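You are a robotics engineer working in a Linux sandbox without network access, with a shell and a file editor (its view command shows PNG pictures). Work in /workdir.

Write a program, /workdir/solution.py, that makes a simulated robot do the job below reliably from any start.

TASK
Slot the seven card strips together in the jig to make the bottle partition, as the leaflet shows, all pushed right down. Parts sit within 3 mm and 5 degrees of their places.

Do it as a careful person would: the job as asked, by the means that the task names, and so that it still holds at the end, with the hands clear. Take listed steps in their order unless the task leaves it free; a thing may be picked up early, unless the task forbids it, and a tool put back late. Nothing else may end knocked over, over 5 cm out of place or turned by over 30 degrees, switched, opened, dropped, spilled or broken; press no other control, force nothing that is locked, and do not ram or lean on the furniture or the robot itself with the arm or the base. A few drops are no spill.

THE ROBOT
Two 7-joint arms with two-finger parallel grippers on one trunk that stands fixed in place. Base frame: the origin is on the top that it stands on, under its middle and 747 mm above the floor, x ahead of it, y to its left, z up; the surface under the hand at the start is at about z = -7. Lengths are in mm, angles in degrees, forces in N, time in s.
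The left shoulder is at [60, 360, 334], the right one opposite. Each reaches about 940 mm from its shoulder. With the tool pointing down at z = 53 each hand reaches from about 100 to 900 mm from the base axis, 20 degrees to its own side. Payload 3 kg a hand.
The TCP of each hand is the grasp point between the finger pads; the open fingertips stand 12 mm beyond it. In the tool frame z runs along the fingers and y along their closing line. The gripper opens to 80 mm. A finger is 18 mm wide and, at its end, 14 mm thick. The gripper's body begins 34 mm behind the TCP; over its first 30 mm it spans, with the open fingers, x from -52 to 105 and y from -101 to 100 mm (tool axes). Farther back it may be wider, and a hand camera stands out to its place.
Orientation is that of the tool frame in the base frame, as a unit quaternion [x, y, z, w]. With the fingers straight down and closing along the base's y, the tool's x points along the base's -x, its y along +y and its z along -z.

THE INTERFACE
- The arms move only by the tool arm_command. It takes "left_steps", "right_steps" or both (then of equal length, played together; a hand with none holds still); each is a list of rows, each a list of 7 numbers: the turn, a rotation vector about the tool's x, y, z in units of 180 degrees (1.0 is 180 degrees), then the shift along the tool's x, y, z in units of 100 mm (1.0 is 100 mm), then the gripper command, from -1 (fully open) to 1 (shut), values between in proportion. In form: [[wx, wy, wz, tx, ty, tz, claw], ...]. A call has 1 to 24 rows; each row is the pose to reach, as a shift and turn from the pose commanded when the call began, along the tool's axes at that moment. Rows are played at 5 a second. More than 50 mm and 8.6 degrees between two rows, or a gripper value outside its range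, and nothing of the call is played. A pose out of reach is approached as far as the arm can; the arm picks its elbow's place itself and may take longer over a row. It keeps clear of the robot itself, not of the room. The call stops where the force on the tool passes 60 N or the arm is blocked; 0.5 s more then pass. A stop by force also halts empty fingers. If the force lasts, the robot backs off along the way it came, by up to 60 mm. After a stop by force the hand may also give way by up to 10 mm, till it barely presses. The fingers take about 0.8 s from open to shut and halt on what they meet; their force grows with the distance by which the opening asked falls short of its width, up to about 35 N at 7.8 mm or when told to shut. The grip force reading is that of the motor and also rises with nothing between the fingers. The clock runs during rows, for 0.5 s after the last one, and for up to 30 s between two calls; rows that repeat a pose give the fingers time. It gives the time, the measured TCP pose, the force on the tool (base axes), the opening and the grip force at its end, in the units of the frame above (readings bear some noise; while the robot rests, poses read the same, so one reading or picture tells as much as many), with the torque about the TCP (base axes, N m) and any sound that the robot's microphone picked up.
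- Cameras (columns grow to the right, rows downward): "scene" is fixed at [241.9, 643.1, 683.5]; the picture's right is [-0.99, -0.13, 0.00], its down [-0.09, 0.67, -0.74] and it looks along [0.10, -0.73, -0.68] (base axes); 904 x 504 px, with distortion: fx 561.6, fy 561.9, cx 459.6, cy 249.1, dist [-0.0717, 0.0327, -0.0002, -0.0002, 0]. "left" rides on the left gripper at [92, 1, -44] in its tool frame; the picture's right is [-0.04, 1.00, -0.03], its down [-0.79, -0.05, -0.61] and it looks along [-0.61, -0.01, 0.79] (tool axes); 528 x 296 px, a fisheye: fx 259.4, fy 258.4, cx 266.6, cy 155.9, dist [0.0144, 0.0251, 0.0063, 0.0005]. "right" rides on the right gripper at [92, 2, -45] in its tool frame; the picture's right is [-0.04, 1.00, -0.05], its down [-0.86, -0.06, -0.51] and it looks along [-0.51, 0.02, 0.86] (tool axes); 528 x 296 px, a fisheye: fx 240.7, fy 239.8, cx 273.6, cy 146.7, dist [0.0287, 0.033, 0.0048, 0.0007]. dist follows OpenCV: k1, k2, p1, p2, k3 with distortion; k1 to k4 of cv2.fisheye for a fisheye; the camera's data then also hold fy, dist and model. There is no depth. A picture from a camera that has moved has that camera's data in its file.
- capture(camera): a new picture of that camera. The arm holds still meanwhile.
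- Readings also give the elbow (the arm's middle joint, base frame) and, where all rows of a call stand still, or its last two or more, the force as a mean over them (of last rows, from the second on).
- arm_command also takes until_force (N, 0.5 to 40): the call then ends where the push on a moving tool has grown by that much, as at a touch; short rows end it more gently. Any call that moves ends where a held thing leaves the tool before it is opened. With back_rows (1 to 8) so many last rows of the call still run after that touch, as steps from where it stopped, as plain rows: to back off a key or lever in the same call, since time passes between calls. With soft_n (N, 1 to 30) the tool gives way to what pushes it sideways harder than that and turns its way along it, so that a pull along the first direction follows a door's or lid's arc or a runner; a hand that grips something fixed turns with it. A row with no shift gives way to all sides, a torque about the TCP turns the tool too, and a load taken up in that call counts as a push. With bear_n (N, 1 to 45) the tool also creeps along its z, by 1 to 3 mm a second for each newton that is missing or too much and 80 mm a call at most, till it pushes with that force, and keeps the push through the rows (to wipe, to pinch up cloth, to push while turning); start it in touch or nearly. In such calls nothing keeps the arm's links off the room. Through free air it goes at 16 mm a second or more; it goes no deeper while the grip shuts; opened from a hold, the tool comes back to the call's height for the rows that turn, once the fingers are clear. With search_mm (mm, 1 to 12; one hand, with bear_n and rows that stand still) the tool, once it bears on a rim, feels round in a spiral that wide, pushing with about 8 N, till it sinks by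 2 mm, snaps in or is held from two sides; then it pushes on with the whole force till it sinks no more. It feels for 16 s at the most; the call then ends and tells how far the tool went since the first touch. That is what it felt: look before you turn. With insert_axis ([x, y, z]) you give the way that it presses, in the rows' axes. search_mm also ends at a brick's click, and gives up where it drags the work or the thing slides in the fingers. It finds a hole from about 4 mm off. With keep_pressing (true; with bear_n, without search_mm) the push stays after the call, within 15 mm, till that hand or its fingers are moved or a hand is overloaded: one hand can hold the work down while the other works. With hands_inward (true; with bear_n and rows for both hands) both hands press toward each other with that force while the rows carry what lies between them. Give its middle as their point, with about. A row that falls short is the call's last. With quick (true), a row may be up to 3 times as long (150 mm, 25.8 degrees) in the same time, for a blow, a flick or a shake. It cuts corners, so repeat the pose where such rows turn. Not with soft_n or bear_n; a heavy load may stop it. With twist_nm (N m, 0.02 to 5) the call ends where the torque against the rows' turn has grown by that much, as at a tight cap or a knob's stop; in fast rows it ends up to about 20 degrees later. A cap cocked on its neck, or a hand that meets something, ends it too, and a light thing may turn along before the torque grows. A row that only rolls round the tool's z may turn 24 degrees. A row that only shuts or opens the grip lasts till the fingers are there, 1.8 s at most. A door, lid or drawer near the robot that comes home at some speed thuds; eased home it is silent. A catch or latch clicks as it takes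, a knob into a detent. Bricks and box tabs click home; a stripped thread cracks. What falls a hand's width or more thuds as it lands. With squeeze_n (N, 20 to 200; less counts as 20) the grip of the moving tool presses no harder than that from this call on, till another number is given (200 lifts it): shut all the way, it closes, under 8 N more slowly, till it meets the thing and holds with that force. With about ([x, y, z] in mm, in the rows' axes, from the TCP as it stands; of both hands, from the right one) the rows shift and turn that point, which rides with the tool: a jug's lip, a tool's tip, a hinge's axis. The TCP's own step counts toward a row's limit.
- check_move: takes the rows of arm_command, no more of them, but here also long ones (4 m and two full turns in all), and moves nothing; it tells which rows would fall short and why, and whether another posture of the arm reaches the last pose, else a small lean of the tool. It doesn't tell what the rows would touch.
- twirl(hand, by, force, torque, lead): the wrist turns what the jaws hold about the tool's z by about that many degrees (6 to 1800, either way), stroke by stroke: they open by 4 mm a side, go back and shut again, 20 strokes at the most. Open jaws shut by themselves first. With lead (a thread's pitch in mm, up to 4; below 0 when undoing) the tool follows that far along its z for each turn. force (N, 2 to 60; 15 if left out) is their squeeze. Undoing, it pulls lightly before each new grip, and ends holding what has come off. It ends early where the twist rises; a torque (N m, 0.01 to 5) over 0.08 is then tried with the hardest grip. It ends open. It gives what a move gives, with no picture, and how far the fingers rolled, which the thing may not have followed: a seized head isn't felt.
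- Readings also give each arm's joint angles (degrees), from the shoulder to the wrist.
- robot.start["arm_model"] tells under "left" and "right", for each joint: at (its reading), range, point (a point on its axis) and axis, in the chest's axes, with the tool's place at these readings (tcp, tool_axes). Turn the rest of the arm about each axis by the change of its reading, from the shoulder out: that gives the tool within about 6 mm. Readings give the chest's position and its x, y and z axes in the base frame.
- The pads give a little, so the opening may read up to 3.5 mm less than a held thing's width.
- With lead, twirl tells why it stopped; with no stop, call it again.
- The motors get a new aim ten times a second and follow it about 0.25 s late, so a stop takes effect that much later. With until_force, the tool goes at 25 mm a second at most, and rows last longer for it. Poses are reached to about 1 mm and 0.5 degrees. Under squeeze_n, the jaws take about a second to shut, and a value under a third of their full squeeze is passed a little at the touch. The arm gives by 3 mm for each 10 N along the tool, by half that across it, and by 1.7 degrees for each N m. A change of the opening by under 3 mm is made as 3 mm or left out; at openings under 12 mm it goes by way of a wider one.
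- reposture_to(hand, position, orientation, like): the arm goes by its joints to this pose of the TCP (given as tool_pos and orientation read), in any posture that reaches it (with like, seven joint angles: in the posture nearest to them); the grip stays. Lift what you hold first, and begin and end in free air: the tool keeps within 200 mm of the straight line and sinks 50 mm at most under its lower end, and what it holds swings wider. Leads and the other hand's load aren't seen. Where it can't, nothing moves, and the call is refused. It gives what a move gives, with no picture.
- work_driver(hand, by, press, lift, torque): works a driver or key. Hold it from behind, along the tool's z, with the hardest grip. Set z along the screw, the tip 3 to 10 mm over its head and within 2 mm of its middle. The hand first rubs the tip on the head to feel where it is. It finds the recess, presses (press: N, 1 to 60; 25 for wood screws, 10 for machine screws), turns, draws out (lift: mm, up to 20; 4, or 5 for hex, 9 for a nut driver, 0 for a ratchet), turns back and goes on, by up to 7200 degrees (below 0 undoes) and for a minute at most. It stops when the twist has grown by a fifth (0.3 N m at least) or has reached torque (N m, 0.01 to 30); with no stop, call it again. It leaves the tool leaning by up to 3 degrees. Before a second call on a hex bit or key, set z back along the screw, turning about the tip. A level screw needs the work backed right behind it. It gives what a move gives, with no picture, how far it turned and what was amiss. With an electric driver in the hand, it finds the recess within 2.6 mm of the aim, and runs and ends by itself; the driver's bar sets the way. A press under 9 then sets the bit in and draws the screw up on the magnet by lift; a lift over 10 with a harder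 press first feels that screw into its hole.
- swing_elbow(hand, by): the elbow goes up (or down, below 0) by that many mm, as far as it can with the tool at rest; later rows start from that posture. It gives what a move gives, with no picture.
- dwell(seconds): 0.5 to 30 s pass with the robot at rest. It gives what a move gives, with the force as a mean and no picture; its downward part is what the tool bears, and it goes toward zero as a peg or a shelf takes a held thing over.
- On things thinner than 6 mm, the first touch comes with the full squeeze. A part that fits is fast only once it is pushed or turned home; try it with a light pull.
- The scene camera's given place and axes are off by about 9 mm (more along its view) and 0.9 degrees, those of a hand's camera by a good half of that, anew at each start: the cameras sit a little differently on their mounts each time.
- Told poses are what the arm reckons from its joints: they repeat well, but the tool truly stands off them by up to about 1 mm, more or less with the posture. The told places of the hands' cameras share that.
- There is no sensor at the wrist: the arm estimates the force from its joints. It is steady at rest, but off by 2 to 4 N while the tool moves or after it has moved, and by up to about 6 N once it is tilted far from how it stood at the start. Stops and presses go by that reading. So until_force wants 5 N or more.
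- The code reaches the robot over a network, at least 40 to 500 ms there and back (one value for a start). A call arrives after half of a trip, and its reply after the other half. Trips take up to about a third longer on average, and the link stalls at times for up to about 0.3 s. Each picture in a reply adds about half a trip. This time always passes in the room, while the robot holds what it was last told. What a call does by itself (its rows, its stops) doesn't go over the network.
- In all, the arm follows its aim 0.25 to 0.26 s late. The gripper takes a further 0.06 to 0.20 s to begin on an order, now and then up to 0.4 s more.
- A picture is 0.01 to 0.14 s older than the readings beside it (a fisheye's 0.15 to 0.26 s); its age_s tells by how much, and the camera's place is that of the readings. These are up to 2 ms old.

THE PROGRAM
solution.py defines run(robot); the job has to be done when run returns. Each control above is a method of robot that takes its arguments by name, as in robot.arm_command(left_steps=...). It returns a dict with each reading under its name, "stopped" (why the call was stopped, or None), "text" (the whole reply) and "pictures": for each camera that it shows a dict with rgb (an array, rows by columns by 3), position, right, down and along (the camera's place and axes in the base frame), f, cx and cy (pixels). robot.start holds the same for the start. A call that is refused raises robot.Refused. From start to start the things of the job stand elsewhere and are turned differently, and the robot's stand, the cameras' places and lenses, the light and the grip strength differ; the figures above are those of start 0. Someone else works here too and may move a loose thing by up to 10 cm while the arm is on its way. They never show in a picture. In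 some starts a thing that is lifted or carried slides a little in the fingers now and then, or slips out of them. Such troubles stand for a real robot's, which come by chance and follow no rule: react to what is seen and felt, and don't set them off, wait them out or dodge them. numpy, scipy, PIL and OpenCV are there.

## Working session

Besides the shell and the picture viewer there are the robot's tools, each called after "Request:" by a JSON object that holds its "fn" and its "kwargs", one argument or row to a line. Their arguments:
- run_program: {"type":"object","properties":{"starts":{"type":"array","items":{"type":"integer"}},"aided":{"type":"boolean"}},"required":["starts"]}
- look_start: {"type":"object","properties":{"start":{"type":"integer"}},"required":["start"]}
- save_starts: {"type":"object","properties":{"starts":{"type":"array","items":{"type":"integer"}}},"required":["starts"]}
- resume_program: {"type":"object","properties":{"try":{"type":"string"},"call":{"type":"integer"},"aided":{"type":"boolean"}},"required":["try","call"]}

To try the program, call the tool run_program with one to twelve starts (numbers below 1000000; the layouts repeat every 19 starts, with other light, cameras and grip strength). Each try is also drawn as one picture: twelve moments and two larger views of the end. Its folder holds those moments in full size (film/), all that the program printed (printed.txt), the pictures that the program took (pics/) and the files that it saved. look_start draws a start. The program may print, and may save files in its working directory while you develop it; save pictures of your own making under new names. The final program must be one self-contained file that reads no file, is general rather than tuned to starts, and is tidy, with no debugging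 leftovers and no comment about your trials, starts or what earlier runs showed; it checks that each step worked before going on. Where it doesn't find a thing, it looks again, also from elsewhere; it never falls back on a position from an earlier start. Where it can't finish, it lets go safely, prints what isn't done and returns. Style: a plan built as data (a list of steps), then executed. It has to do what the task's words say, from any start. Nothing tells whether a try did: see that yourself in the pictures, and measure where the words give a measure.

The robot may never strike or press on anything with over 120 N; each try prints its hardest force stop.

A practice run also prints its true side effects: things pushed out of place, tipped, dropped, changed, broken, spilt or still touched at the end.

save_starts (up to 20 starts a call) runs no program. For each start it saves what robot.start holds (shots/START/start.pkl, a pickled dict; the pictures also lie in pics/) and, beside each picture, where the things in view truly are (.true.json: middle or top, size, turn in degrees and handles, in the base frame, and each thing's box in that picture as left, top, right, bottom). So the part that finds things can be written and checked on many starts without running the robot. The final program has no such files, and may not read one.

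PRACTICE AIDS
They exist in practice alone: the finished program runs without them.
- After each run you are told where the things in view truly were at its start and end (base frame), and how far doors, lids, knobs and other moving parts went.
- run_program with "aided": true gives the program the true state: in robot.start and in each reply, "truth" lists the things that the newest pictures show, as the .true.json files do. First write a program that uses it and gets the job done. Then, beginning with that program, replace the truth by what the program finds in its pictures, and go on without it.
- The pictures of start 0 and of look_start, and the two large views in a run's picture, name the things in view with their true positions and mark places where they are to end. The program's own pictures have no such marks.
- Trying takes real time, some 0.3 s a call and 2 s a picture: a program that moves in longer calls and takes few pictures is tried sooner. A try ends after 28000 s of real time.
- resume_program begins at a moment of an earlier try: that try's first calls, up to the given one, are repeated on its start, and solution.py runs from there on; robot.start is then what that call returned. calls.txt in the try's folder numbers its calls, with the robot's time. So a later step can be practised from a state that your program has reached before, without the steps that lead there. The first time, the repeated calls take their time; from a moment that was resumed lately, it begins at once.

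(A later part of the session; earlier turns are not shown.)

Request:
{"fn": "run_program", "kwargs": {
  "starts": [159,160,161,162,163,164,165,166,167,168,169,170],
  "aided": true
}}

```text
start 159: the program ran to its end; ended at 3101 s after 1608 calls; force stops 0; side effects: none; picture: runs/083_start159/film.png
truly, at the start (base frame, mm): long strip middle [350.0, 205.0, 32.0], turned -8.0 degrees; long strip middle [335.0, 175.0, 32.0], turned -8.0 degrees; long strip middle [330.0, 143.0, 32.0], turned -8.0 degrees; short strip middle [283.0, -177.0, 32.0], turned -8.0 degrees; short strip middle [278.0, -209.0, 32.0], turned -8.0 degrees; short strip middle [274.0, -241.0, 32.0], turned -8.0 degrees; short strip middle [269.0, -274.0, 32.0], turned -8.0 degrees; cut board pile middle [489.0, -394.0, 16.0], turned -20.0 degrees; spine cloth roll middle [601.0, 254.0, 9.0], turned -125.0 degrees; leaflet middle [565.0, -30.0, 127.0], turned -100.0 degrees; green swatch middle [437.0, 303.0, 16.0], turned -98.0 degrees; blue swatch middle [438.0, 380.0, 16.0], turned -98.0 degrees; leaflet middle [666.0, 511.0, 127.0], turned -98.0 degrees; spine cloth roll middle [315.0, -390.0, 9.0], turned -85.0 degrees; orange swatch middle [470.0, 452.0, 16.0], turned -98.0 degrees
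truly, at the end (base frame, mm): 
 t65 y0 w0?> <-13,308,10 t40 y0 w3?> !no long strip stands in a rack <-46,310,11 t35 y0 w4?> <-26,311,14 t148 y0 w1?> <10,304,4 t52 y0 w1?> <-284,284,-9 t84 y-171 w11?> <NONE -284,284,-9 t84 y-171 w11?> <35,8,69 t146 y-89 w-4?> <-92,-44,16 t168 y-88 w0?> <20,27,52 t25 y-89 w-1?> <-213,-268,12 t31 y-172 w0?> <43,-200,37 t97 y-1 w2?> !no long strip stands in a rack <129,-208,16 t179 y-81 w6?> <129,-208,16 t179 y-81 w11?> <13,-203,25 t66 y0 w-1?> <129,-208,16 t179 y-81 w-2?> <-179,-263,11 t33 y-171 w2?> <-56,29,25 t28 y-89 w-2?> <-86,55,35 t32 y-89 w-2?> <-84,32,26 t174 y-90 w-3?> <-284,284,-11 t88 y-171 w10?> <NONE -284,284,-11 t88 y-171 w10?> <-31,308,10 t40 y0 w2?> For now the fingers cannot get at a fallen long strip.
!no long strip stands in a rack <-10,310,13 t145 y0 w1?> <-31,311,15 t147 y0 w3?> <45,234,-7 t96 y-86 w0?> <-284,284,-8 t80 y-171 w10?> <NONE -284,284,-8 t80 y-171 w10?> <-84,2,18 t2 y-89 w-5?> <-97,29,25 t14 y-93 w0?> <16,-185,19 t71 y0 w0?> <-210,-266,12 t33 y-171 w1?> <31,-137,46 t87 y0 w0?> !no long strip stands in a rack <130,-208,16 t179 y-81 w6?> <129,-208,16 t179 y-81 w10?> <29,-122,19 t168 y-178 w0?> <18,-207,13 t151 y-1 w-1?> <-179,-263,11 t33 y-172 w1?> <-56,29,26 t28 y-89 w-2?> <-86,55,35 t33 y-89 w-3?> <56,309,13 t37 y-1 w-2?> <-284,284,-9 t84 y-171 w10?> <NONE -284,284,-9 t84 y-171 w10?> <-15,311,15 t32 y0 w3?> For now the fingers cannot get at a fallen long strip.
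!no long strip stands in a rack <-11,312,15 t30 y0 w3?> <23,329,18 t3 y0 w1?> <46,232,-4 t87 y-88 w3?> <-284,284,-9 t84 y-171 w10?> <NONE -284,284,-9 t84 y-171 w10?> <35,3,70 t144 y-91 w-3?> <-86,55,35 t33 y-89 w-3?> <17,-214,15 t139 y0 w-1?> <-205,-266,12 t33 y-171 w2?> <-16,-164,15 t179 y0 w0?> !no long strip stands in a rack <129,-208,16 t179 y-81 w6?> <129,-208,16 t179 y-81 w10?> <-4,-293,57 t77 y179 w-1?> <17,-213,16 t41 y0 w-1?> <-211,-269,13 t29 y-171 w0?> <-85,17,19 t2 y-90 w-4?> <-86,54,34 t32 y-88 w-2?> <-85,28,28 t5 y-89 w-1?> <-284,283,-9 t85 y-171 w10?> <NONE -284,283,-9 t85 y-171 w10?> <18,239,-4 t86 y-92 w2?> For now the fingers cannot get at a fallen long strip.
!no long strip stands in a rack <6,307,9 t43 y0 w1?> <-7,308,11 t41 y0 w2?> <2,305,4 t126 y-2 w0?> <-284,284,-11 t88 y-171 w10?> <NONE -284,284,-11 t88 y-171 w10?> <-83,-10,19 t4 y-90 w-5?> <-246,17,31 t19 y-89 w-1?> <21,-214,16 t40 y0 w0?> <-205,-266,12 t33 y-172 w2?> <28,-137,47 t85 y0 w0?> !no long strip stands in a rack FAILED slot in the near long strip
'dev time limit'
real 2604 cpu 676

start 160: the program ran to its end; ended at 1332 s after 634 calls; force stops 0; side effects: none; picture: runs/083_start160/film.png
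truly, at the start (base frame, mm): long strip middle [337.0, 198.0, 34.0], turned -8.0 degrees; long strip middle [333.0, 166.0, 34.0], turned -8.0 degrees; long strip middle [281.0, -219.0, 34.0], turned 172.0 degrees; short strip middle [272.0, -283.0, 34.0], turned 172.0 degrees; short strip middle [285.0, -187.0, 34.0], turned -8.0 degrees; short strip middle [277.0, -251.0, 34.0], turned -8.0 degrees; short strip middle [329.0, 134.0, 34.0], turned -8.0 degrees; leaflet middle [529.0, -55.0, 138.0], turned -101.0 degrees; spine cloth roll middle [609.0, 231.0, 13.0], turned -90.0 degrees; green swatch middle [434.0, 295.0, 19.0], turned -98.0 degrees; spine cloth roll middle [360.0, -407.0, 13.0], turned -128.0 degrees; cut board pile middle [499.0, -494.0, 18.0], turned -12.0 degrees; blue swatch middle [424.0, 378.0, 19.0], turned -97.0 degrees; orange swatch middle [465.0, 444.0, 19.0], turned -98.0 degrees; leaflet middle [660.0, 505.0, 138.0], turned -98.0 degrees; purple swatch middle [277.0, 328.0, 19.0], turned -110.0 degrees
truly, at the end (base frame, mm): long strip middle [306.0, -32.0, 38.0], turned -98.0 degrees; long strip middle [342.0, -36.0, 38.0], turned 82.0 degrees; long strip middle [271.0, -27.0, 38.0], turned -98.0 degrees; short strip middle [299.0, -86.0, 38.0], turned 172.0 degrees; short strip middle [304.0, -50.0, 38.0], turned -7.0 degrees; short strip middle [314.0, 22.0, 38.0], turned -8.0 degrees; short strip middle [309.0, -14.0, 38.0], turned -8.0 degrees; title cover middle [298.0, 642.0, 19.0], turned -98.0 degrees; red swatch middle [302.0, 466.0, 19.0], turned -98.0 degrees; binding nut middle [207.0, 542.0, 5.0], turned 102.0 degrees; cut board pile middle [499.0, -494.0, 18.0], turned -12.0 degrees; spine cloth roll middle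 [360.0, -407.0, 13.0], turned -128.0 degrees; orange swatch middle [465.0, 444.0, 19.0], turned -98.0 degrees; cream swatch middle [270.0, 394.0, 19.0], turned -98.0 degrees; blue swatch middle [424.0, 378.0, 19.0], turned -97.0 degrees; leaflet middle [660.0, 505.0, 138.0], turned -98.0 degrees

D0 <2,95,25 t89 y-45 w20> liftl,38,0,28,61,12,0 g16 g1.2 
D2 <-31,-16,14 t90 y-89 w20> liftr,-38,0,22,-68,10,180 g16 g1.2 hand 
D3 <2,17,66 t1 y-178 w18> 
D4 
D5 
D6 The partition is made, with all seven strips right down.

END l0,-1,27/0 l36,0,27/2 l-36,0,27/2 s0,-55,27/1 s0,-19,27/0 s1,54,27/0 s0,18,27/0
real 1409 cpu 58

start 161: the program ran to its end; ended at 973 s after 555 calls; force stops 0; side effects: the hand isn't clear of part short; picture: runs/083_start161/film.png
truly, at the start (base frame, mm): long strip middle [270.0, 343.0, 33.0], turned 12.0 degrees; long strip middle [276.0, 311.0, 33.0], turned 12.0 degrees; long strip middle [355.0, -69.0, 33.0], turned -168.0 degrees; short strip middle [348.0, -37.0, 33.0], turned 12.0 degrees; short strip middle [283.0, 279.0, 33.0], turned -168.0 degrees; short strip middle [362.0, -102.0, 33.0], turned 12.0 degrees; short strip middle [369.0, -134.0, 33.0], turned 12.0 degrees; leaflet middle [566.0, 95.0, 130.0], turned -79.0 degrees; cut board pile middle [633.0, -227.0, 53.0], turned 15.0 degrees; spine cloth roll middle [456.0, 386.0, 11.0], turned -73.0 degrees; spine cloth roll middle [485.0, -260.0, 11.0], turned -107.0 degrees; green swatch middle [319.0, 458.0, 17.0], turned -79.0 degrees; blue swatch middle [287.0, 533.0, 17.0], turned -76.0 degrees; leaflet middle [472.0, 740.0, 130.0], turned -78.0 degrees; orange swatch middle [309.0, 617.0, 17.0], turned -78.0 degrees; purple swatch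 middle [175.0, 441.0, 17.0], turned -63.0 degrees
truly, at the end (base frame, mm): long strip middle [281.0, 108.0, 37.0], turned -78.0 degrees; long strip middle [317.0, 116.0, 37.0], turned -78.0 degrees; long strip middle [353.0, 123.0, 37.0], turned -78.0 degrees; short strip middle [306.0, 170.0, 39.0], turned -168.0 degrees; short strip middle [283.0, 279.0, 33.0], turned -168.0 degrees; short strip middle [313.0, 134.0, 39.0], turned 11.0 degrees; short strip middle [321.0, 98.0, 39.0], turned 11.0 degrees; leaflet middle [566.0, 95.0, 130.0], turned -79.0 degrees; spine cloth roll middle [456.0, 386.0, 11.0], turned -73.0 degrees; green swatch middle [319.0, 458.0, 17.0], turned -79.0 degrees; purple swatch middle [175.0, 441.0, 17.0], turned -63.0 degrees; leaflet middle [472.0, 740.0, 130.0], turned -78.0 degrees; orange swatch middle [309.0, 617.0, 17.0], turned -78.0 degrees; blue swatch middle [287.0, 533.0, 17.0], turned -76.0 degrees; red swatch middle [148.0, 584.0, 17.0], turned -78.0 degrees; cream swatch middle [119.0, 498.0, 17.0], turned -82.0 degrees

D0 
D1 
D2 <-143,251,-10 t87 y-101 w4 TRUE 0,-158,23 t0> <-142,250,-7 t99 y-101 w5 TRUE 0,-158,23 t0> <-142,251,-9 t93 y-101 w6 TRUE 0,-158,23 t0> <NONE -142,251,-9 t93 y-101 w6 TRUE 0,-158,23 t0> <38,-5,22 t47 y-89 w0 TRUE 0,-158,23 t0> <NONE 38,-5,22 t47 y-89 w0 TRUE 0,-158,23 t0> <-71,-4,19 t50 y-89 w-3 TRUE 0,-158,23 t0> <0,-159,25 t0 y179 w16> liftl,19,0,0,0,20,0 g2 g2.0 
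D5 
END l-36,0,28/2 l0,1,28/0 l37,0,28/2 s1,56,30/2 s0,167,24/0 s0,19,30/1 s1,-18,30/1
real 1225 cpu 69

start 162: the program ran to its end; ended at 1067 s after 470 calls; force stops 0; side effects: none; picture: runs/083_start162/film.png
truly, at the start (base frame, mm): long strip middle [321.0, 255.0, 29.0], turned -10.0 degrees; long strip middle [248.0, -161.0, 29.0], turned -10.0 degrees; long strip middle [236.0, -228.0, 29.0], turned -10.0 degrees; short strip middle [254.0, -128.0, 29.0], turned -10.0 degrees; short strip middle [315.0, 221.0, 29.0], turned -10.0 degrees; short strip middle [242.0, -194.0, 29.0], turned -10.0 degrees; short strip middle [309.0, 188.0, 29.0], turned -10.0 degrees; leaflet middle [506.0, -34.0, 119.0], turned -91.0 degrees; blue swatch middle [423.0, 423.0, 12.0], turned -100.0 degrees; green swatch middle [421.0, 346.0, 12.0], turned -100.0 degrees; orange swatch middle [458.0, 494.0, 12.0], turned -100.0 degrees; leaflet middle [655.0, 547.0, 119.0], turned -100.0 degrees; spine cloth roll middle [536.0, 243.0, 7.0], turned -49.0 degrees; cream swatch middle [285.0, 456.0, 12.0], turned -81.0 degrees; purple swatch middle [259.0, 374.0, 12.0], turned -100.0 degrees; red swatch middle [287.0, 522.0, 12.0], turned -84.0 degrees
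truly, at the end (base frame, mm): long strip middle [281.0, 24.0, 33.0], turned 80.0 degrees; long strip middle [318.0, 17.0, 33.0], turned -100.0 degrees; long strip middle [243.0, 30.0, 33.0], turned 80.0 degrees; short strip middle [284.0, 42.0, 33.0], turned -10.0 degrees; short strip middle [291.0, 80.0, 33.0], turned -10.0 degrees; short strip middle [271.0, -32.0, 33.0], turned -10.0 degrees; short strip middle [277.0, 5.0, 33.0], turned -10.0 degrees; red swatch middle [287.0, 522.0, 12.0], turned -84.0 degrees; title cover middle [298.0, 698.0, 13.0], turned -100.0 degrees; cream swatch middle [285.0, 456.0, 12.0], turned -81.0 degrees; orange swatch middle [458.0, 494.0, 12.0], turned -100.0 degrees; blue swatch middle [423.0, 423.0, 12.0], turned -100.0 degrees; purple swatch middle [259.0, 374.0, 12.0], turned -100.0 degrees; cut board pile middle [462.0, -397.0, 10.0], turned 34.0 degrees; leaflet middle [655.0, 547.0, 119.0], turned -100.0 degrees; green swatch middle [421.0, 346.0, 12.0], turned -100.0 degrees

D1 <-25,26,15 t92 y-79 w32> liftr,38,15,34,-59,8,0 g15 g1.2 
D4 
D5 
D6 The partition is made, with all seven strips right down.

END l1,0,28/0 l39,-1,28/0 l-38,-1,28/1 s1,18,28/0 s1,57,28/0 s1,-57,28/0 s0,-20,28/0
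real 1205 cpu 32

start 163: the program ran to its end; ended at 1014 s after 576 calls; force stops 1, the hardest at 60 N; side effects: the hand isn't clear of part long; picture: runs/083_start163/film.png
truly, at the start (base frame, mm): 
truly, at the end (base frame, mm): 

D0 <23,159,11 t89 y-8 w25?> liftr,-15,-15,28,-62,10,270 g20 g0.9 hand 
D1 <-35,18,14 t94 y-63 w34?> liftr,0,0,34,48,15,270 ! does not reach [219. 152. 136.] <-35,18,14 t94 y-63 w34> liftr,0,0,28,-54,15,90 g20 g1.0 hand hand 
D3 
D4 
D5 real 1119 cpu 60

start 164: the program ran to its end; ended at 870 s after 493 calls; force stops 0; side effects: none; picture: runs/083_start164/film.png
truly, at the start (base frame, mm): long strip middle [306.0, 235.0, 36.0], turned 0.0 degrees; long strip middle [306.0, 202.0, 36.0], turned 0.0 degrees; long strip middle [306.0, 168.0, 36.0], turned 0.0 degrees; short strip middle [308.0, -153.0, 36.0], turned 0.0 degrees; short strip middle [308.0, -186.0, 36.0], turned 0.0 degrees; short strip middle [309.0, -220.0, 36.0], turned 0.0 degrees; short strip middle [309.0, -254.0, 36.0], turned 0.0 degrees; leaflet middle [563.0, -58.0, 138.0], turned -85.0 degrees; spine cloth roll middle [534.0, 247.0, 13.0], turned 135.0 degrees; cut board pile middle [543.0, -409.0, 19.0], turned 39.0 degrees; green swatch middle [388.0, 343.0, 19.0], turned -90.0 degrees; leaflet middle [582.0, 583.0, 138.0], turned -90.0 degrees; spine cloth roll middle [392.0, -306.0, 13.0], turned -123.0 degrees; blue swatch middle [365.0, 417.0, 19.0], turned -95.0 degrees; orange swatch middle [398.0, 495.0, 19.0], turned -90.0 degrees
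truly, at the end (base frame, mm): long strip middle [270.0, 2.0, 40.0], turned -90.0 degrees; long strip middle [307.0, 2.0, 40.0], turned 90.0 degrees; long strip middle [345.0, 2.0, 40.0], turned 90.0 degrees; short strip middle [307.0, 21.0, 40.0], turned 0.0 degrees; short strip middle [307.0, -17.0, 40.0], turned 1.0 degrees; short strip middle [307.0, 59.0, 40.0], turned 1.0 degrees; short strip middle [308.0, -55.0, 40.0], turned 0.0 degrees; orange swatch middle [398.0, 495.0, 19.0], turned -90.0 degrees; red swatch middle [261.0, 495.0, 19.0], turned -89.0 degrees; leaflet middle [582.0, 583.0, 138.0], turned -90.0 degrees; title cover middle [204.0, 668.0, 19.0], turned -90.0 degrees; blue swatch middle [365.0, 417.0, 19.0], turned -95.0 degrees; cream swatch middle [212.0, 418.0, 19.0], turned -90.0 degrees; binding nut middle [133.0, 534.0, 5.0], turned 84.0 degrees; green swatch middle [388.0, 343.0, 19.0], turned -90.0 degrees; purple swatch middle [247.0, 343.0, 19.0], turned -95.0 degrees

D1 <8,123,20 t78 y-164 w33> liftr,0,0,34,-53,15,90 g18 g1.4 hand hand 
D2 
D4 
D6 The partition is made, with all seven strips right down.

END l-37,0,29/1 l0,0,29/0 l38,0,29/0 s0,19,29/0 s0,-19,29/0 s0,57,29/0 s0,-57,29/0
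real 1128 cpu 33

start 165: the program ran to its end; ended at 782 s after 411 calls; force stops 0; side effects: none; picture: runs/083_start165/film.png
truly, at the start (base frame, mm): 
truly, at the end (base frame, mm): long strip middle [248.0, 43.0, 33.0], turned -97.0 degrees; long strip middle [282.0, 39.0, 33.0], turned -97.0 degrees; long strip middle [317.0, 34.0, 33.0], turned -97.0 degrees; short strip middle [285.0, 56.0, 33.0], turned -7.0 degrees; short strip middle [280.0, 21.0, 33.0], turned -7.0 degrees; short strip middle [289.0, 91.0, 33.0], turned -7.0 degrees; short strip middle [276.0, -14.0, 33.0], turned -7.0 degrees; orange swatch middle [407.0, 525.0, 14.0], turned -106.0 degrees; blue swatch middle [398.0, 442.0, 14.0], turned -87.0 degrees; leaflet middle [629.0, 580.0, 136.0], turned -97.0 degrees; purple swatch middle [227.0, 386.0, 14.0], turned -99.0 degrees; cut board pile middle [451.0, -387.0, 13.0], turned -26.0 degrees; green swatch middle [392.0, 358.0, 14.0], turned -94.0 degrees

D4 
D5 !ded pose is now the measured one 
D6 The partition is made, with all seven strips right down.

END l-34,0,26/2 l0,0,26/0 l35,-1,26/0 s1,17,26/0 s0,-18,26/0 s1,53,26/0 s0,-53,26/0
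real 983 cpu 21

start 166: the program ran to its end; ended at 1374 s after 768 calls; force stops 0; side effects: none; picture: runs/083_start166/film.png
truly, at the start (base frame, mm): 
truly, at the end (base frame, mm): long strip middle [326.0, -116.0, 37.0], turned -98.0 degrees; long strip middle [244.0, -389.0, 23.0], turned 177.0 degrees; long strip middle [290.0, -110.0, 37.0], turned 82.0 degrees; short strip middle [267.0, -264.0, 34.0], turned -8.0 degrees; short strip middle [314.0, 56.0, 34.0], turned -8.0 degrees; short strip middle [258.0, -329.0, 34.0], turned -8.0 degrees; short strip middle [319.0, 88.0, 34.0], turned 172.0 degrees; cut board pile middle [471.0, -535.0, 17.0], turned 30.0 degrees; spine cloth roll middle [303.0, -439.0, 12.0], turned 90.0 degrees; leaflet middle [532.0, -149.0, 137.0], turned -89.0 degrees

D0 <25,15,13 t95 y-50 w32?> liftl,73,0,28,-68,8,0 g12 g0.4 
D2 <-5,-295,13 t89 y-174 w21> <-5,-295,13 t89 y-174 w14> For now the fingers cannot get at a fallen long strip.
!no long strip stands in a rack <-5,-295,13 t89 y-174 w14> <-5,-295,13 t89 y-174 w14> For now the fingers cannot get at a fallen long strip.
!no long strip stands in a rack <-196,-208,4 t81 y-176 w4 TRUE -4,-295,12 t90> <-195,-216,-12 t88 y-171 w11 TRUE -4,-295,12 t90> <NONE -195,-216,-12 t88 y-171 w11 TRUE -4,-295,12 t90> <-195,-212,-1 t86 y-173 w10 TRUE -4,-295,12 t90> <NONE -195,-212,-1 t86 y-173 w10 TRUE -4,-295,12 t90> <55,-23,5 t49 y-90 w-2 TRUE -4,-295,12 t90> <NONE 55,-23,5 t49 y-90 w-2 TRUE -4,-295,12 t90> <-98,0,12 t27 y-89 w-2 TRUE -4,-295,12 t90> <57,29,7 t125 y-90 w-2 TRUE -4,-295,12 t90> <-40,305,15 t139 y-176 w1 TRUE -4,-294,12 t90> <-7,312,13 t30 y0 w3 TRUE -4,-294,12 t90> !no long strip stands in a rack <-11,314,15 t26 y0 w2 TRUE -4,-294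,12 t90> <-6,312,15 t30 y0 w3 TRUE -4,-294,12 t90> <-11,182,59 t161 y-179 w0 TRUE -4,-295,12 t90> <-100,8,13 t28 y-89 w1 TRUE -4,-294,12 t90> <26,-37,35 t153 y-89 w-4 TRUE -4,-295,12 t90> <-99,18,13 t28 y-89 w-1 TRUE -4,-295,12 t90> <-195,-216,-11 t91 y-171 w10 TRUE -4,-295,12 t90> <NONE -195,-216,-11 t91 y-171 w10 TRUE -4,-295,12 t90> <-202,-181,15 t17 y-171 w2 TRUE -4,-295,12 t90> <-5,-295,13 t89 y-174 w25> <-5,-295,13 t89 y-174 w16> For now the fingers cannot get at a fallen long strip.
!no long strip stands in a rack <-5,-294,13 t89 y-174 w14> <-5,-295,13 t89 y-174 w15> For now the fingers cannot get at a fallen long strip.
!no long strip stands in a rack <-5,-295,13 t89 y-174 w14> <-5,-295,13 t89 y-174 w16> For now the fingers cannot get at a fallen long strip.
!no long strip stands in a rack <-5,-295,13 t89 y-174 w13> <-5,-295,12 t89 y-174 w14> For now the fingers cannot get at a fallen long strip.
!no long strip stands in a rack <-185,-193,36 t139 y177 w4 TRUE -4,-295,12 t90> <-128,-266,-11 t89 y-81 w1 TRUE -4,-295,12 t90> <-2,-197,20 t102 y1 w3 TRUE -4,-295,12 t90> <22,128,6 t68 y-178 w-1 TRUE -4,-295,12 t90> !ound no way there; nothing moved FAILED slot in the near long strip
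!es not reach [ 232. -220.  350.] 
END l37,-1,26/0 l-5,-283,12/90 l0,0,26/0 s0,-156,23/0 s0,168,23/0 s0,-221,23/0 s0,200,23/0
real 1253 cpu 261

start 167: the program ran to its end; ended at 986 s after 490 calls; force stops 0; side effects: none; picture: runs/083_start167/film.png
truly, at the start (base frame, mm): long strip middle [329.0, -195.0, 27.0], turned 179.0 degrees; long strip middle [328.0, -262.0, 27.0], turned -1.0 degrees; long strip middle [330.0, -162.0, 27.0], turned -1.0 degrees; short strip middle [333.0, 160.0, 27.0], turned -1.0 degrees; short strip middle [334.0, 226.0, 27.0], turned 179.0 degrees; short strip middle [329.0, -228.0, 27.0], turned -1.0 degrees; short strip middle [334.0, 193.0, 27.0], turned -1.0 degrees; leaflet middle [538.0, -56.0, 124.0], turned -91.0 degrees; spine cloth roll middle [591.0, 300.0, 4.0], turned -117.0 degrees; cut board pile middle [608.0, -431.0, 10.0], turned -14.0 degrees; spine cloth roll middle [447.0, -320.0, 4.0], turned -80.0 degrees; green swatch middle [419.0, 333.0, 11.0], turned -91.0 degrees; blue swatch middle [397.0, 406.0, 11.0], turned -79.0 degrees; orange swatch middle [431.0, 485.0, 11.0], turned -91.0 degrees; leaflet middle [617.0, 570.0, 124.0], turned -91.0 degrees
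truly, at the end (base frame, mm): long strip middle [331.0, -6.0, 31.0], turned -91.0 degrees; long strip middle [295.0, -6.0, 31.0], turned -91.0 degrees; long strip middle [368.0, -7.0, 31.0], turned 89.0 degrees; short strip middle [332.0, 12.0, 32.0], turned -1.0 degrees; short strip middle [332.0, 50.0, 31.0], turned 179.0 degrees; short strip middle [331.0, -62.0, 31.0], turned -1.0 degrees; short strip middle [331.0, -25.0, 32.0], turned 0.0 degrees; title cover middle [241.0, 661.0, 11.0], turned -91.0 degrees; red swatch middle [267.0, 487.0, 11.0], turned -91.0 degrees; orange swatch middle [431.0, 485.0, 11.0], turned -91.0 degrees; binding nut middle [174.0, 552.0, -3.0], turned 45.0 degrees; leaflet middle [617.0, 570.0, 124.0], turned -91.0 degrees; blue swatch middle [397.0, 406.0, 11.0], turned -79.0 degrees; cream swatch middle [244.0, 411.0, 11.0], turned -91.0 degrees; green swatch middle [419.0, 333.0, 11.0], turned -91.0 degrees; purple swatch middle [259.0, 325.0, 11.0], turned -98.0 degrees

D0 
D2 <-55,-29,15 t91 y-95 w31> liftr,0,0,28,-63,12,0 g21 g1.4 
D3 <-1,18,57 t1 y0 w18> 
D6 The partition is made, with all seven strips right down.

END l0,0,28/0 l-36,0,28/1 l37,0,28/2 s1,18,29/1 s0,56,28/0 s0,-56,28/0 s0,-19,29/1
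real 1101 cpu 43

start 168: the program ran to its end; ended at 3056 s after 1357 calls; force stops 0; side effects: part long was dropped, not set down; picture: runs/083_start168/film.png
truly, at the start (base frame, mm): long strip middle [272.0, -282.0, 32.0], turned -8.0 degrees; long strip middle [328.0, 103.0, 32.0], turned -8.0 degrees; long strip middle [323.0, 72.0, 32.0], turned -8.0 degrees; short strip middle [333.0, 134.0, 32.0], turned -8.0 degrees; short strip middle [277.0, -251.0, 32.0], turned -8.0 degrees; short strip middle [268.0, -313.0, 32.0], turned -8.0 degrees; short strip middle [263.0, -345.0, 32.0], turned -8.0 degrees; leaflet middle [556.0, -147.0, 136.0], turned -104.0 degrees; cut board pile middle [496.0, -571.0, 60.0], turned -5.0 degrees; spine cloth roll middle [625.0, 151.0, 11.0], turned -90.0 degrees; spine cloth roll middle [316.0, -513.0, 11.0], turned -126.0 degrees; green swatch middle [430.0, 231.0, 17.0], turned -98.0 degrees
truly, at the end (base frame, mm): long strip middle [300.0, -94.0, 36.0], turned -98.0 degrees; long strip middle [335.0, -100.0, 36.0], turned -98.0 degrees; long strip middle [326.0, 28.0, 5.0], turned -8.0 degrees; short strip middle [333.0, 134.0, 32.0], turned -8.0 degrees; short strip middle [346.0, 68.0, 32.0], turned -8.0 degrees; short strip middle [297.0, -291.0, 20.0], turned 12.0 degrees; short strip middle [263.0, -347.0, 32.0], turned -8.0 degrees; green swatch middle [430.0, 231.0, 17.0], turned -98.0 degrees; blue swatch middle [430.0, 308.0, 17.0], turned -98.0 degrees; purple swatch middle [287.0, 259.0, 17.0], turned -98.0 degrees; cream swatch middle [269.0, 320.0, 17.0], turned -78.0 degrees; orange swatch middle [460.0, 391.0, 17.0], turned -110.0 degrees; red swatch middle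 [256.0, 397.0, 17.0], turned -86.0 degrees; spine cloth roll middle [625.0, 151.0, 11.0], turned -90.0 degrees; cut board pile middle [496.0, -571.0, 60.0], turned -5.0 degrees; spine cloth roll middle [316.0, -513.0, 11.0], turned -126.0 degrees
TRUE -24,-237,35 t6> liftr,85,15,0,7,20,0 g3 g2.6 part <-16,-225,12 t89 y-168 w23> pushr-20,-3,g20 <-60,-228,9 t86 y-142 w25> liftr,15,0,22,-56,8,270 g11 g1.0 hand <-169,-249,19 t164 y-29 w10 TRUE 0,-273,24 t6> <-184,-239,22 t156 y-25 w5 TRUE 0,-273,24 t6> <27,-209,11 t89 y-159 w30> pushl-19,52,g0 <27,-209,11 t89 y-159 w28> pushl-19,52,g0 <27,-209,11 t89 y-159 w28> pushl-19,52,g0 <27,-209,11 t89 y-159 w28> pushl10,3,g20 <27,-209,11 t89 y-159 w28> pushl10,3,g20 <27,-209,11 t88 y-159 w28> pushl-19,52,g0 <27,-209,11 t89 y-159 w28> pushl10,3,g20 !es not reach [ 222. -308.  114.] <NONE 27,-209,11 t89 y-159 w28> <27,-209,11 t89 y-159 w29> pushl-19,52,g0 <27,-209,10 t88 y-159 w22> pushl10,3,g20 !es not reach [ 222. -308.  114.] <27,-209,11 t88 y-159 w22> pushl10,3,g20 !es not reach [ 222. -308.  114.] <27,-209,11 t88 y-159 w22> pushl10,3,g20 !es not reach [ 222. -308.  114.] <27,-209,11 t88 y-159 w21> For now the fingers cannot get at a fallen short strip.
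!a long strip slid in the fingers <0,18,29 t5 y89 w-2 TRUE 9,135,-4 t77> <48,324,16 t150 y0 w0 TRUE 9,135,-4 t77> <-8,39,28 t161 y-90 w3 TRUE 9,135,-4 t77> <-91,74,14 t28 y-90 w0 TRUE 9,135,-4 t77> <-17,-28,24 t143 y-90 w-1 TRUE 8,135,-4 t77> <-99,-4,12 t156 y-87 w0 TRUE 8,135,-4 t77> <27,-208,11 t89 y-159 w21> <27,-209,11 t88 y-159 w22> For now the fingers cannot get at a fallen short strip.
!no long strip stands in a rack <25,84,57 t93 y0 w1 TRUE 8,135,-4 t77> <27,11,36 t24 y-89 w-2 TRUE 8,135,-4 t77> <13,36,31 t156 y-89 w-1 TRUE 9,135,-4 t77> <27,-208,11 t89 y-159 w21> <27,-208,11 t89 y-159 w22> For now the fingers cannot get at a fallen short strip.
!no long strip stands in a rack <-206,-239,-12 t91 y-171 w11 TRUE 0,-273,24 t6> <NONE -206,-239,-12 t91 y-171 w11 TRUE 0,-273,24 t6> <27,-208,11 t89 y-159 w21> <27,-209,11 t89 y-159 w22> For now the fingers cannot get at a fallen short strip.
!no long strip stands in a rack <-140,-201,53 t126 y100 w2 TRUE 0,-273,24 t6> <27,-208,11 t89 y-159 w21> <27,-209,11 t89 y-159 w22> For now the fingers cannot get at a fallen short strip.
!no long strip stands in a rack <27,-208,11 t89 y-159 w20> <27,-208,11 t89 y-159 w22> For now the fingers cannot get at a fallen short strip.
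!no long strip stands in a rack <27,-208,12 t89 y-159 w20> <27,-209,11 t88 y-159 w22> For now the fingers cannot get at a fallen short strip.
!no long strip stands in a rack 'dev time limit'

END l0,2,27/0 l36,1,27/0 l8,126,-4/77 s0,232,23/0 s22,169,23/0 s26,-194,11/90 s0,-254,23/6
real 2602 cpu 737

start 169: the program ran to its end; ended at 2905 s after 1476 calls; force stops 0; side effects: none; picture: runs/083_start169/film.png
truly, at the start (base frame, mm): 
truly, at the end (base frame, mm): long strip middle [276.0, 141.0, 53.0], turned 13.0 degrees; long strip middle [342.0, -49.0, 31.0], turned 99.0 degrees; long strip middle [377.0, -44.0, 31.0], turned -81.0 degrees; short strip middle [297.0, 182.0, 21.0], turned 105.0 degrees; short strip middle [339.0, -32.0, 31.0], turned 8.0 degrees; short strip middle [345.0, -67.0, 31.0], turned 9.0 degrees; short strip middle [334.0, 3.0, 31.0], turned 9.0 degrees; purple swatch middle [197.0, 279.0, 13.0], turned -95.0 degrees; green swatch middle [371.0, 300.0, 13.0], turned -81.0 degrees; cream swatch middle [186.0, 348.0, 13.0], turned -81.0 degrees; blue swatch middle [338.0, 369.0, 13.0], turned -83.0 degrees; red swatch middle [195.0, 426.0, 13.0], turned -81.0 degrees; orange swatch middle [343.0, 451.0, 13.0], turned -87.0 degrees; leaflet middle [527.0, 567.0, 132.0], turned -81.0 degrees; binding nut middle [109.0, 479.0, 0.0], turned 74.0 degrees; spine cloth roll middle [552.0, 261.0, 6.0], turned -83.0 degrees
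4> <39,165,52 t40 y4 w17> For now the fingers cannot get at a fallen short strip.

D5 <-39,-236,34 t7 y-91 w-2?> <-61,-218,18 t169 y-90 w0?> <-1,42,26 t54 y178 w1?> <-269,-257,-9 t89 y-98 w9?> <NONE -269,-257,-9 t89 y-98 w9?> <-20,136,42 t139 y-89 w10?> <-20,174,39 t139 y-89 w10 TRUE -20,155,40 t40> <-20,136,43 t139 y-89 w3?> <39,164,52 t39 y5 w19> <38,164,53 t40 y5 w17> For now the fingers cannot get at a fallen short strip.

D6 !no short strip stands in a rack <-42,-227,33 t171 y-95 w0?> <-40,-227,27 t168 y-90 w-1?> <2,39,33 t39 y0 w0?> <-270,-257,-9 t89 y-98 w9?> <NONE -270,-257,-9 t89 y-98 w9?> <-22,145,42 t140 y-92 w10?> <-19,183,38 t139 y-93 w12 TRUE -21,164,39 t40> <-16,-57,42 t8 y0 w-3?> <38,170,52 t39 y1 w20> <39,169,51 t39 y0 w19> For now the fingers cannot get at a fallen short strip.
!no short strip stands in a rack <-49,319,10 t44 y-179 w-3 TRUE -21,164,39 t40> <29,325,16 t150 y-179 w-3 TRUE 38,170,52 t39> <38,170,52 t39 y1 w19> <38,170,52 t39 y1 w18> For now the fingers cannot get at a fallen short strip.
!no short strip stands in a rack <38,171,52 t38 y0 w20> For now the fingers cannot get at a fallen short strip.
!no short strip stands in a rack <20,326,17 t151 y-179 w0 TRUE 38,170,52 t39> <31,326,15 t28 y0 w-1 TRUE 38,170,52 t39> <-21,145,42 t139 y-93 w13 TRUE -21,164,39 t40> <-19,183,38 t140 y-92 w10 TRUE -21,164,39 t40> <-19,183,38 t139 y-92 w12 TRUE -21,164,39 t40> <-21,145,42 t139 y-92 w10?> <-19,183,38 t138 y-92 w12 TRUE -21,164,39 t40> <-11,-58,41 t13 y0 w-4?> <-15,37,33 t141 y178 w1?> <-270,-257,-6 t90 y-99 w8?> <NONE -270,-257,-6 t90 y-99 w8?> <-59,-222,17 t171 y-89 w1?> liftr,19,0,22,18,20,180 ! does not reach [321. 104. 114.] <14,132,35 t77 y-178 w16> liftl,0,0,45,9,20,270 g3 g1.9 hand <0,20,27 t1 y179 w2 TRUE 27,-182,48 t34> <-18,7,31 t27 y-1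 w2 TRUE -30,-183,30 t38> <-16,236,21 t162 y-94 w-5 TRUE -30,-183,30 t38> <-17,18,27 t7 y179 w3?> <-99,32,14 t154 y-89 w0 TRUE -30,-183,30 t38> <-35,34,29 t77 y178 w0?> <-25,-166,34 t143 y-106 w10?> <-303,-211,-10 t88 y171 w9?> <NONE -303,-211,-10 t88 y171 w9?> <-25,-166,34 t141 y-105 w12?> liftr,19,0,12,24,20,180 g2 g1.9 hand <-41,-190,29 t167 y-91 w-1?> <-59,-222,16 t172 y-89 w0?> <-18,37,33 t141 y179 w1?> <-269,-257,-9 t88 y-98 w9?> <NONE -269,-257,-9 t88 y-98 w9?> <-16,23,27 t3 y179 w2?> <-28,-181,29 t145 y-97 w-2?> <-54,213,43 t25 y-176 w20 TRUE -38,214,51 t154> 'dev time limit'

END l-36,199,48/154 l0,1,26/0 l35,0,26/0 s-8,236,16/138 s0,18,26/0 s0,-18,26/0 s0,53,26/0
real 2602 cpu 463

start 170: the program ran to its end; ended at 1589 s after 740 calls; force stops 2, the hardest at 105 N; side effects: none; picture: runs/083_start170/film.png
truly, at the start (base frame, mm): long strip middle [211.0, -218.0, 24.0], turned -13.0 degrees; long strip middle [237.0, -129.0, 24.0], turned 167.0 degrees; long strip middle [230.0, -160.0, 24.0], turned -13.0 degrees; short strip middle [317.0, 220.0, 24.0], turned 167.0 degrees; short strip middle [310.0, 189.0, 24.0], turned -13.0 degrees; short strip middle [223.0, -191.0, 24.0], turned -13.0 degrees; short strip middle [324.0, 251.0, 24.0], turned -13.0 degrees; spine cloth roll middle [585.0, 287.0, 3.0], turned -122.0 degrees; leaflet middle [502.0, -9.0, 118.0], turned -95.0 degrees; green swatch middle [429.0, 339.0, 9.0], turned -103.0 degrees; blue swatch middle [423.0, 416.0, 9.0], turned -104.0 degrees; cut board pile middle [454.0, -371.0, 47.0], turned 29.0 degrees; orange swatch middle [467.0, 499.0, 9.0], turned -120.0 degrees; spine cloth roll middle [318.0, -323.0, 3.0], turned -150.0 degrees; purple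 swatch middle [269.0, 375.0, 9.0], turned -103.0 degrees; leaflet middle [673.0, 528.0, 118.0], turned -103.0 degrees
truly, at the end (base frame, mm): long strip middle [187.0, 2.0, 2.0], turned 59.0 degrees; long strip middle [272.0, 24.0, 28.0], turned 77.0 degrees; long strip middle [307.0, 17.0, 28.0], turned -103.0 degrees; short strip middle [317.0, 220.0, 24.0], turned 167.0 degrees; short strip middle [310.0, 189.0, 24.0], turned -13.0 degrees; short strip middle [224.0, -189.0, 24.0], turned -13.0 degrees; short strip middle [324.0, 251.0, 24.0], turned -13.0 degrees; cream swatch middle [255.0, 468.0, 9.0], turned -127.0 degrees; orange swatch middle [467.0, 499.0, 9.0], turned -120.0 degrees; cut board pile middle [454.0, -371.0, 47.0], turned 29.0 degrees; blue swatch middle [423.0, 416.0, 9.0], turned -104.0 degrees; purple swatch middle [269.0, 375.0, 9.0], turned -103.0 degrees; green swatch middle [429.0, 339.0, 9.0], turned -103.0 degrees; leaflet middle [673.0, 528.0, 118.0], turned -103.0 degrees; spine cloth roll middle [318.0, -323.0, 3.0], turned -150.0 degrees

D0 <28,-121,5 t49 y-179 w17> For now the fingers cannot get at a fallen long strip.
!es not reach [ 247. -223.  106.] <28,-124,4 t56 y0 w29> <28,-124,4 t56 y0 w21> liftl,0,-30,28,62,8,90 g15 g0.0 hand !ngers do not hold the long strip <42,-125,4 t56 y0 w12> <42,-124,4 t56 y0 w14> <42,-125,4 t56 y0 w14> liftl,38,0,0,-56,15,0 g4 g1.8 !a long strip slid in the fingers 
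D2 <-83,-43,0 t101 y-108 w33> <-83,-43,0 t101 y-108 w34> For now the fingers cannot get at a fallen long strip.
!no long strip stands in a rack <-83,-43,0 t101 y-108 w41> <-83,-43,0 t101 y-108 w34> For now the fingers cannot get at a fallen long strip.
!no long strip stands in a rack <-83,-43,0 t101 y-108 w41> <-83,-43,0 t101 y-108 w35> For now the fingers cannot get at a fallen long strip.
!no long strip stands in a rack <-83,-43,0 t101 y-108 w42> <-83,-43,0 t101 y-108 w35> For now the fingers cannot get at a fallen long strip.
!no long strip stands in a rack <-83,-43,0 t101 y-108 w41> <-83,-43,0 t101 y-108 w35> For now the fingers cannot get at a fallen long strip.
!no long strip stands in a rack <-83,-43,0 t101 y-108 w42> <-83,-43,0 t101 y-108 w35> For now the fingers cannot get at a fallen long strip.
!no long strip stands in a rack <-83,-43,0 t101 y-108 w42> <-83,-43,0 t101 y-108 w34> For now the fingers cannot get at a fallen long strip.
!no long strip stands in a rack <-83,-43,0 t101 y-108 w41> <-83,-43,0 t101 y-108 w35> For now the fingers cannot get at a fallen long strip.
!no long strip stands in a rack FAILED slot in the near long strip

END l-78,-41,1/101 l0,0,27/0 l36,1,27/0 s0,201,23/0 s0,169,23/0 s1,-219,23/3 s0,232,23/0
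real 1408 cpu 325
```

```bash
cd /workdir && for r in 170 163; do echo == $r; grep -B3 -A1 "passed its limit" runs/083_start$r/trace.txt | sed 's/STOP  the force on the tool//' | cut -c1-175; done; echo == 168; cut -c1-500 runs/083_start168/printed.txt | head -4; grep -A8 "CHECKPOINT.*found" runs/083_start168/trace.txt | sed 's/STOP  the force on the tool//' | cut -c1-130 | awk '/CHECK/{n++} n==6||n==9'; echo == 169; cut -c1-420 runs/083_start169/printed.txt | head -5
```

```text
== 170
283 t566 arm l [75.8 -106.8 15.7] h0.2 p0.0 b0.0 F[0.1 -0.4 0.9] g31.5   
284 t567 arm l [75.8 -106.8 15.7] h0.2 p0.0 b0.0 F[0.1 -0.4 0.9] g28.5   
285 t569 arm l [75.9 -106.7 16.0] h0.2 p0.0 b0.0 F[0.5 0.1 1.9] g24.6   
286 t570 arm l [76.3 -105.7 17.9] h0.2 p-0.0 b-0.1 F[-0.6 3.4 5.5] g21.6   passed its limit  ['stops so far: 1, the hardest at 60 N']
287 t571 arm l [77.5 -106.0 21.3] h0.2 p-0.1 b-0.5 F[0.1 5.7 11.2] g17.7 NEWl[41.1 -117.2 6.8] y0 t50   
288 t573 arm l [77.5 -106.8 22.2] h0.2 p-0.1 b-0.5 F[0.5 2.3 6.8] g16.8   
289 t574 arm l [80.6 -108.7 34.6] h0.2 p-0.0 b-1.3 F[0.4 -1.7 1.1] g3.7 in[-36.9 -1.7 -19.8] t7   passed its limit  ['stops so far: 2, the hardest at 105 N']
290 t577 arm l [79.6 -108.6 89.3] h0.2 p-0.3 b-1.4 F[0.2 0.3 -0.4] g1.8 in[-37.4 -0.1 -19.5] t1   
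== 163
289 t514 arm r [-68.1 82.8 28.9] h26.3 p-4.1 b-28.7 F[1.0 1.1 2.6] g21.2   
290 t515 arm r [-68.1 83.0 29.1] h26.2 p-4.0 b-29.2 F[1.0 1.2 3.9] g20.4   
291 t520 arm r [-68.8 84.0 130.0] h26.1 p-4.0 b-28.5 F[0.1 4.1 5.8] g2.9 NEWl[-45.1 26.3 61.8] y112 t90   
292 t521 arm r [-69.7 87.0 153.8] h26.1 p-4.3 b-28.2 F[-0.8 4.1 8.3] g1.0 NEWl[-51.4 45.0 73.8] y113 t90   passed its limit  ['stops so far: 1, the hardest at 60 N']
293 t523 arm r [-68.6 84.2 343.0] h25.9 p-4.2 b-28.0 F[0.3 0.4 -1.4] g1.0 NEWl[-51.5 44.0 261.8] y112 t90   
== 168

D0 <33,-19,28 t154 y-92 w0 TRUE 8,135,-4 t77> <-86,78,18 t2 y-94 w0 TRUE 9,135,-4 t77> <26,-23,2 t93 y-90 w0 TRUE 8,135,-4 t77> <38,18,40 t3 y89 w-1 TRUE 9,135,-4 t77> <-108,69,33 t31 y-99 w-4 TRUE 8,135,-4 t77> <-97,74,19 t36 y-89 w0 TRUE 9,135,-4 t77> <-117,-193,17 t14 y-81 w0 TRUE 8,135,-4 t77> <-320,-235,13 t146 y-160 w2 TRUE 8,135,-4 t77> <-23,-252,30 t36 y-179 w0 TRUE 8,135,-4 t77> 
D1 <-23,-185,26 t42 y179 w27> <-23,-185,26 t42 y179 w22> liftr,0,0,34,8,8,0 g9 g1.0 <-24,-238,38 t7 y179 w14 TRUE -24,-237,35 t6> liftr,85,15,0,7,20,0 g3 g2.6 part <-16,-225,12 t89 y-168 w23> pushr-20,-3,g20 <-60,-228,9 t86 y-142 w25> liftr,15,0,22,-56,8,270 g11 g1.0 hand <-169,-249,19 t164 y-29 w10 TRUE 0,-273,24 t6> <-184,-239,22 t156 y-25 w5 TRUE 0,-273,24 t6> <27,-209,11 t89 y-159 w30> pushl-19,52,g0 <27,-209,11 t89 y-159 w28> pushl-19,52,g0 <27,-209,11 t89 y-159 w28> pushl-19,52,g0 <27,-209
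!a long strip slid in the fingers <0,18,29 t5 y89 w-2 TRUE 9,135,-4 t77> <48,324,16 t150 y0 w0 TRUE 9,135,-4 t77> <-8,39,28 t161 y-90 w3 TRUE 9,135,-4 t77> <-91,74,14 t28 y-90 w0 TRUE 9,135,-4 t77> <-17,-28,24 t143 y-90 w-1 TRUE 8,135,-4 t77> <-99,-4,12 t156 y-87 w0 TRUE 8,135,-4 t77> <27,-208,11 t89 y-159 w21> <27,-209,11 t88 y-159 w22> For now the fingers cannot get at a fallen short strip.
   # CHECKPOINT 600 found
601 t1301 arm l [40.4 -235.7 105.4] h20.8 p0.1 b-0.1 F[0.5 -1.1 0.4] g0.0   
602 t1305 arm l [40.8 -236.0 38.0] h20.7 p0.1 b-0.1 F[-0.1 -0.8 1.2] g0.0 in[-44.5 -2.5 -15.2] t6 until=8.0  
603 t1307 arm l [40.9 -236.0 37.4] h20.7 p0.1 b-0.2 F[0.3 -0.6 2.1] g0.0 in[-44.6 -2.5 -14.6] t6 until=6.0  changed by as muc 
604 t1308 arm l [41.1 -235.9 37.4] h20.2 p0.1 b0.2 F[-0.2 0.6 4.9] g0.0 in[-44.8 -2.9 -14.6] t6   
605 t1313 arm l [24.3 -189.7 37.0] h20.2 p-0.0 b0.3 F[-0.6 -1.0 1.7] g0.0 in[-0.2 -4.3 -26.2] t90 until=8.0  
606 t1314 arm l [20.5 -178.7 36.8] h20.2 p-0.0 b0.3 F[0.5 -1.1 0.7] g0.0 in[-0.4 -16.0 -26.0] t90 until=8.0  
607 t1316 arm l [23.1 -187.6 42.0] h20.2 p-0.0 b0.5 F[-1.5 -0.9 -0.1] g0.0 in[0.2 -6.7 -31.2] t90   
608 t1318 arm l [23.2 -187.3 104.5] h20.2 p-0.0 b0.1 F[-0.8 -1.3 1.0] g0.0   
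--
   # CHECKPOINT 723 found
724 t1616 arm l [-46.3 -221.0 105.5] h-159.6 p-0.1 b-0.1 F[-1.3 -0.9 1.3] g20.6   
725 t1618 swi l [-46.2 -221.0 105.0] h-159.6 p0.0 b-0.1 F[-0.6 -0.5 1.0] g20.6 hand=left by=200.0  
726 t1622 arm l [-46.4 -221.4 36.6] h-159.6 p-0.1 b-0.2 F[-1.4 -0.6 0.8] g20.6 until=8.0  
727 t1624 arm l [-45.5 -221.5 30.9] h-159.5 p-0.1 b0.1 F[-0.8 -0.7 2.5] g20.4 until=6.0  changed by as muc 
728 t1626 arm l [-45.6 -221.7 30.8] h-159.6 p-0.3 b0.3 F[-1.3 -0.8 3.9] g20.4   
729 t1628 arm l [-30.7 -217.0 29.9] h-159.2 p0.2 b-0.1 F[-1.5 -1.0 0.9] g20.6 until=8.0  
730 t1629 arm l [-41.3 -220.5 35.1] h-159.3 p0.2 b-0.1 F[0.8 -0.1 1.8] g20.6   
731 t1631 arm l [-41.6 -219.9 105.3] h-159.3 p0.2 b0.0 F[-0.5 -1.2 1.2] g20.6   
--
== 169

D2 
D3 <3,6,69 t2 y179 w23?> liftl,19,0,0,-1,20,0 g2 g1.9 <-20,136,42 t139 y-89 w10?> <38,164,52 t39 y5 w17> For now the fingers cannot get at a fallen short strip.

D4 <-16,-178,-2 t89 y-89 w-3?> <11,-82,0 t92 y-179 w-1?> <-16,38,34 t39 y0 w5?> <-269,-257,-9 t89 y-98 w9?> <NONE -269,-257,-9 t89 y-98 w9?> <-20,136,42 t139 y-89 w10?> <-20,136,43 t139 y-89 w10 TRUE -20,155,40 t40> <-20,136,43 t139 y-89 w3?> <39,165,52 t38 y3 w14> <39,165,52 t40 y4 w17> For now the fingers cannot get at a fallen short strip.
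```

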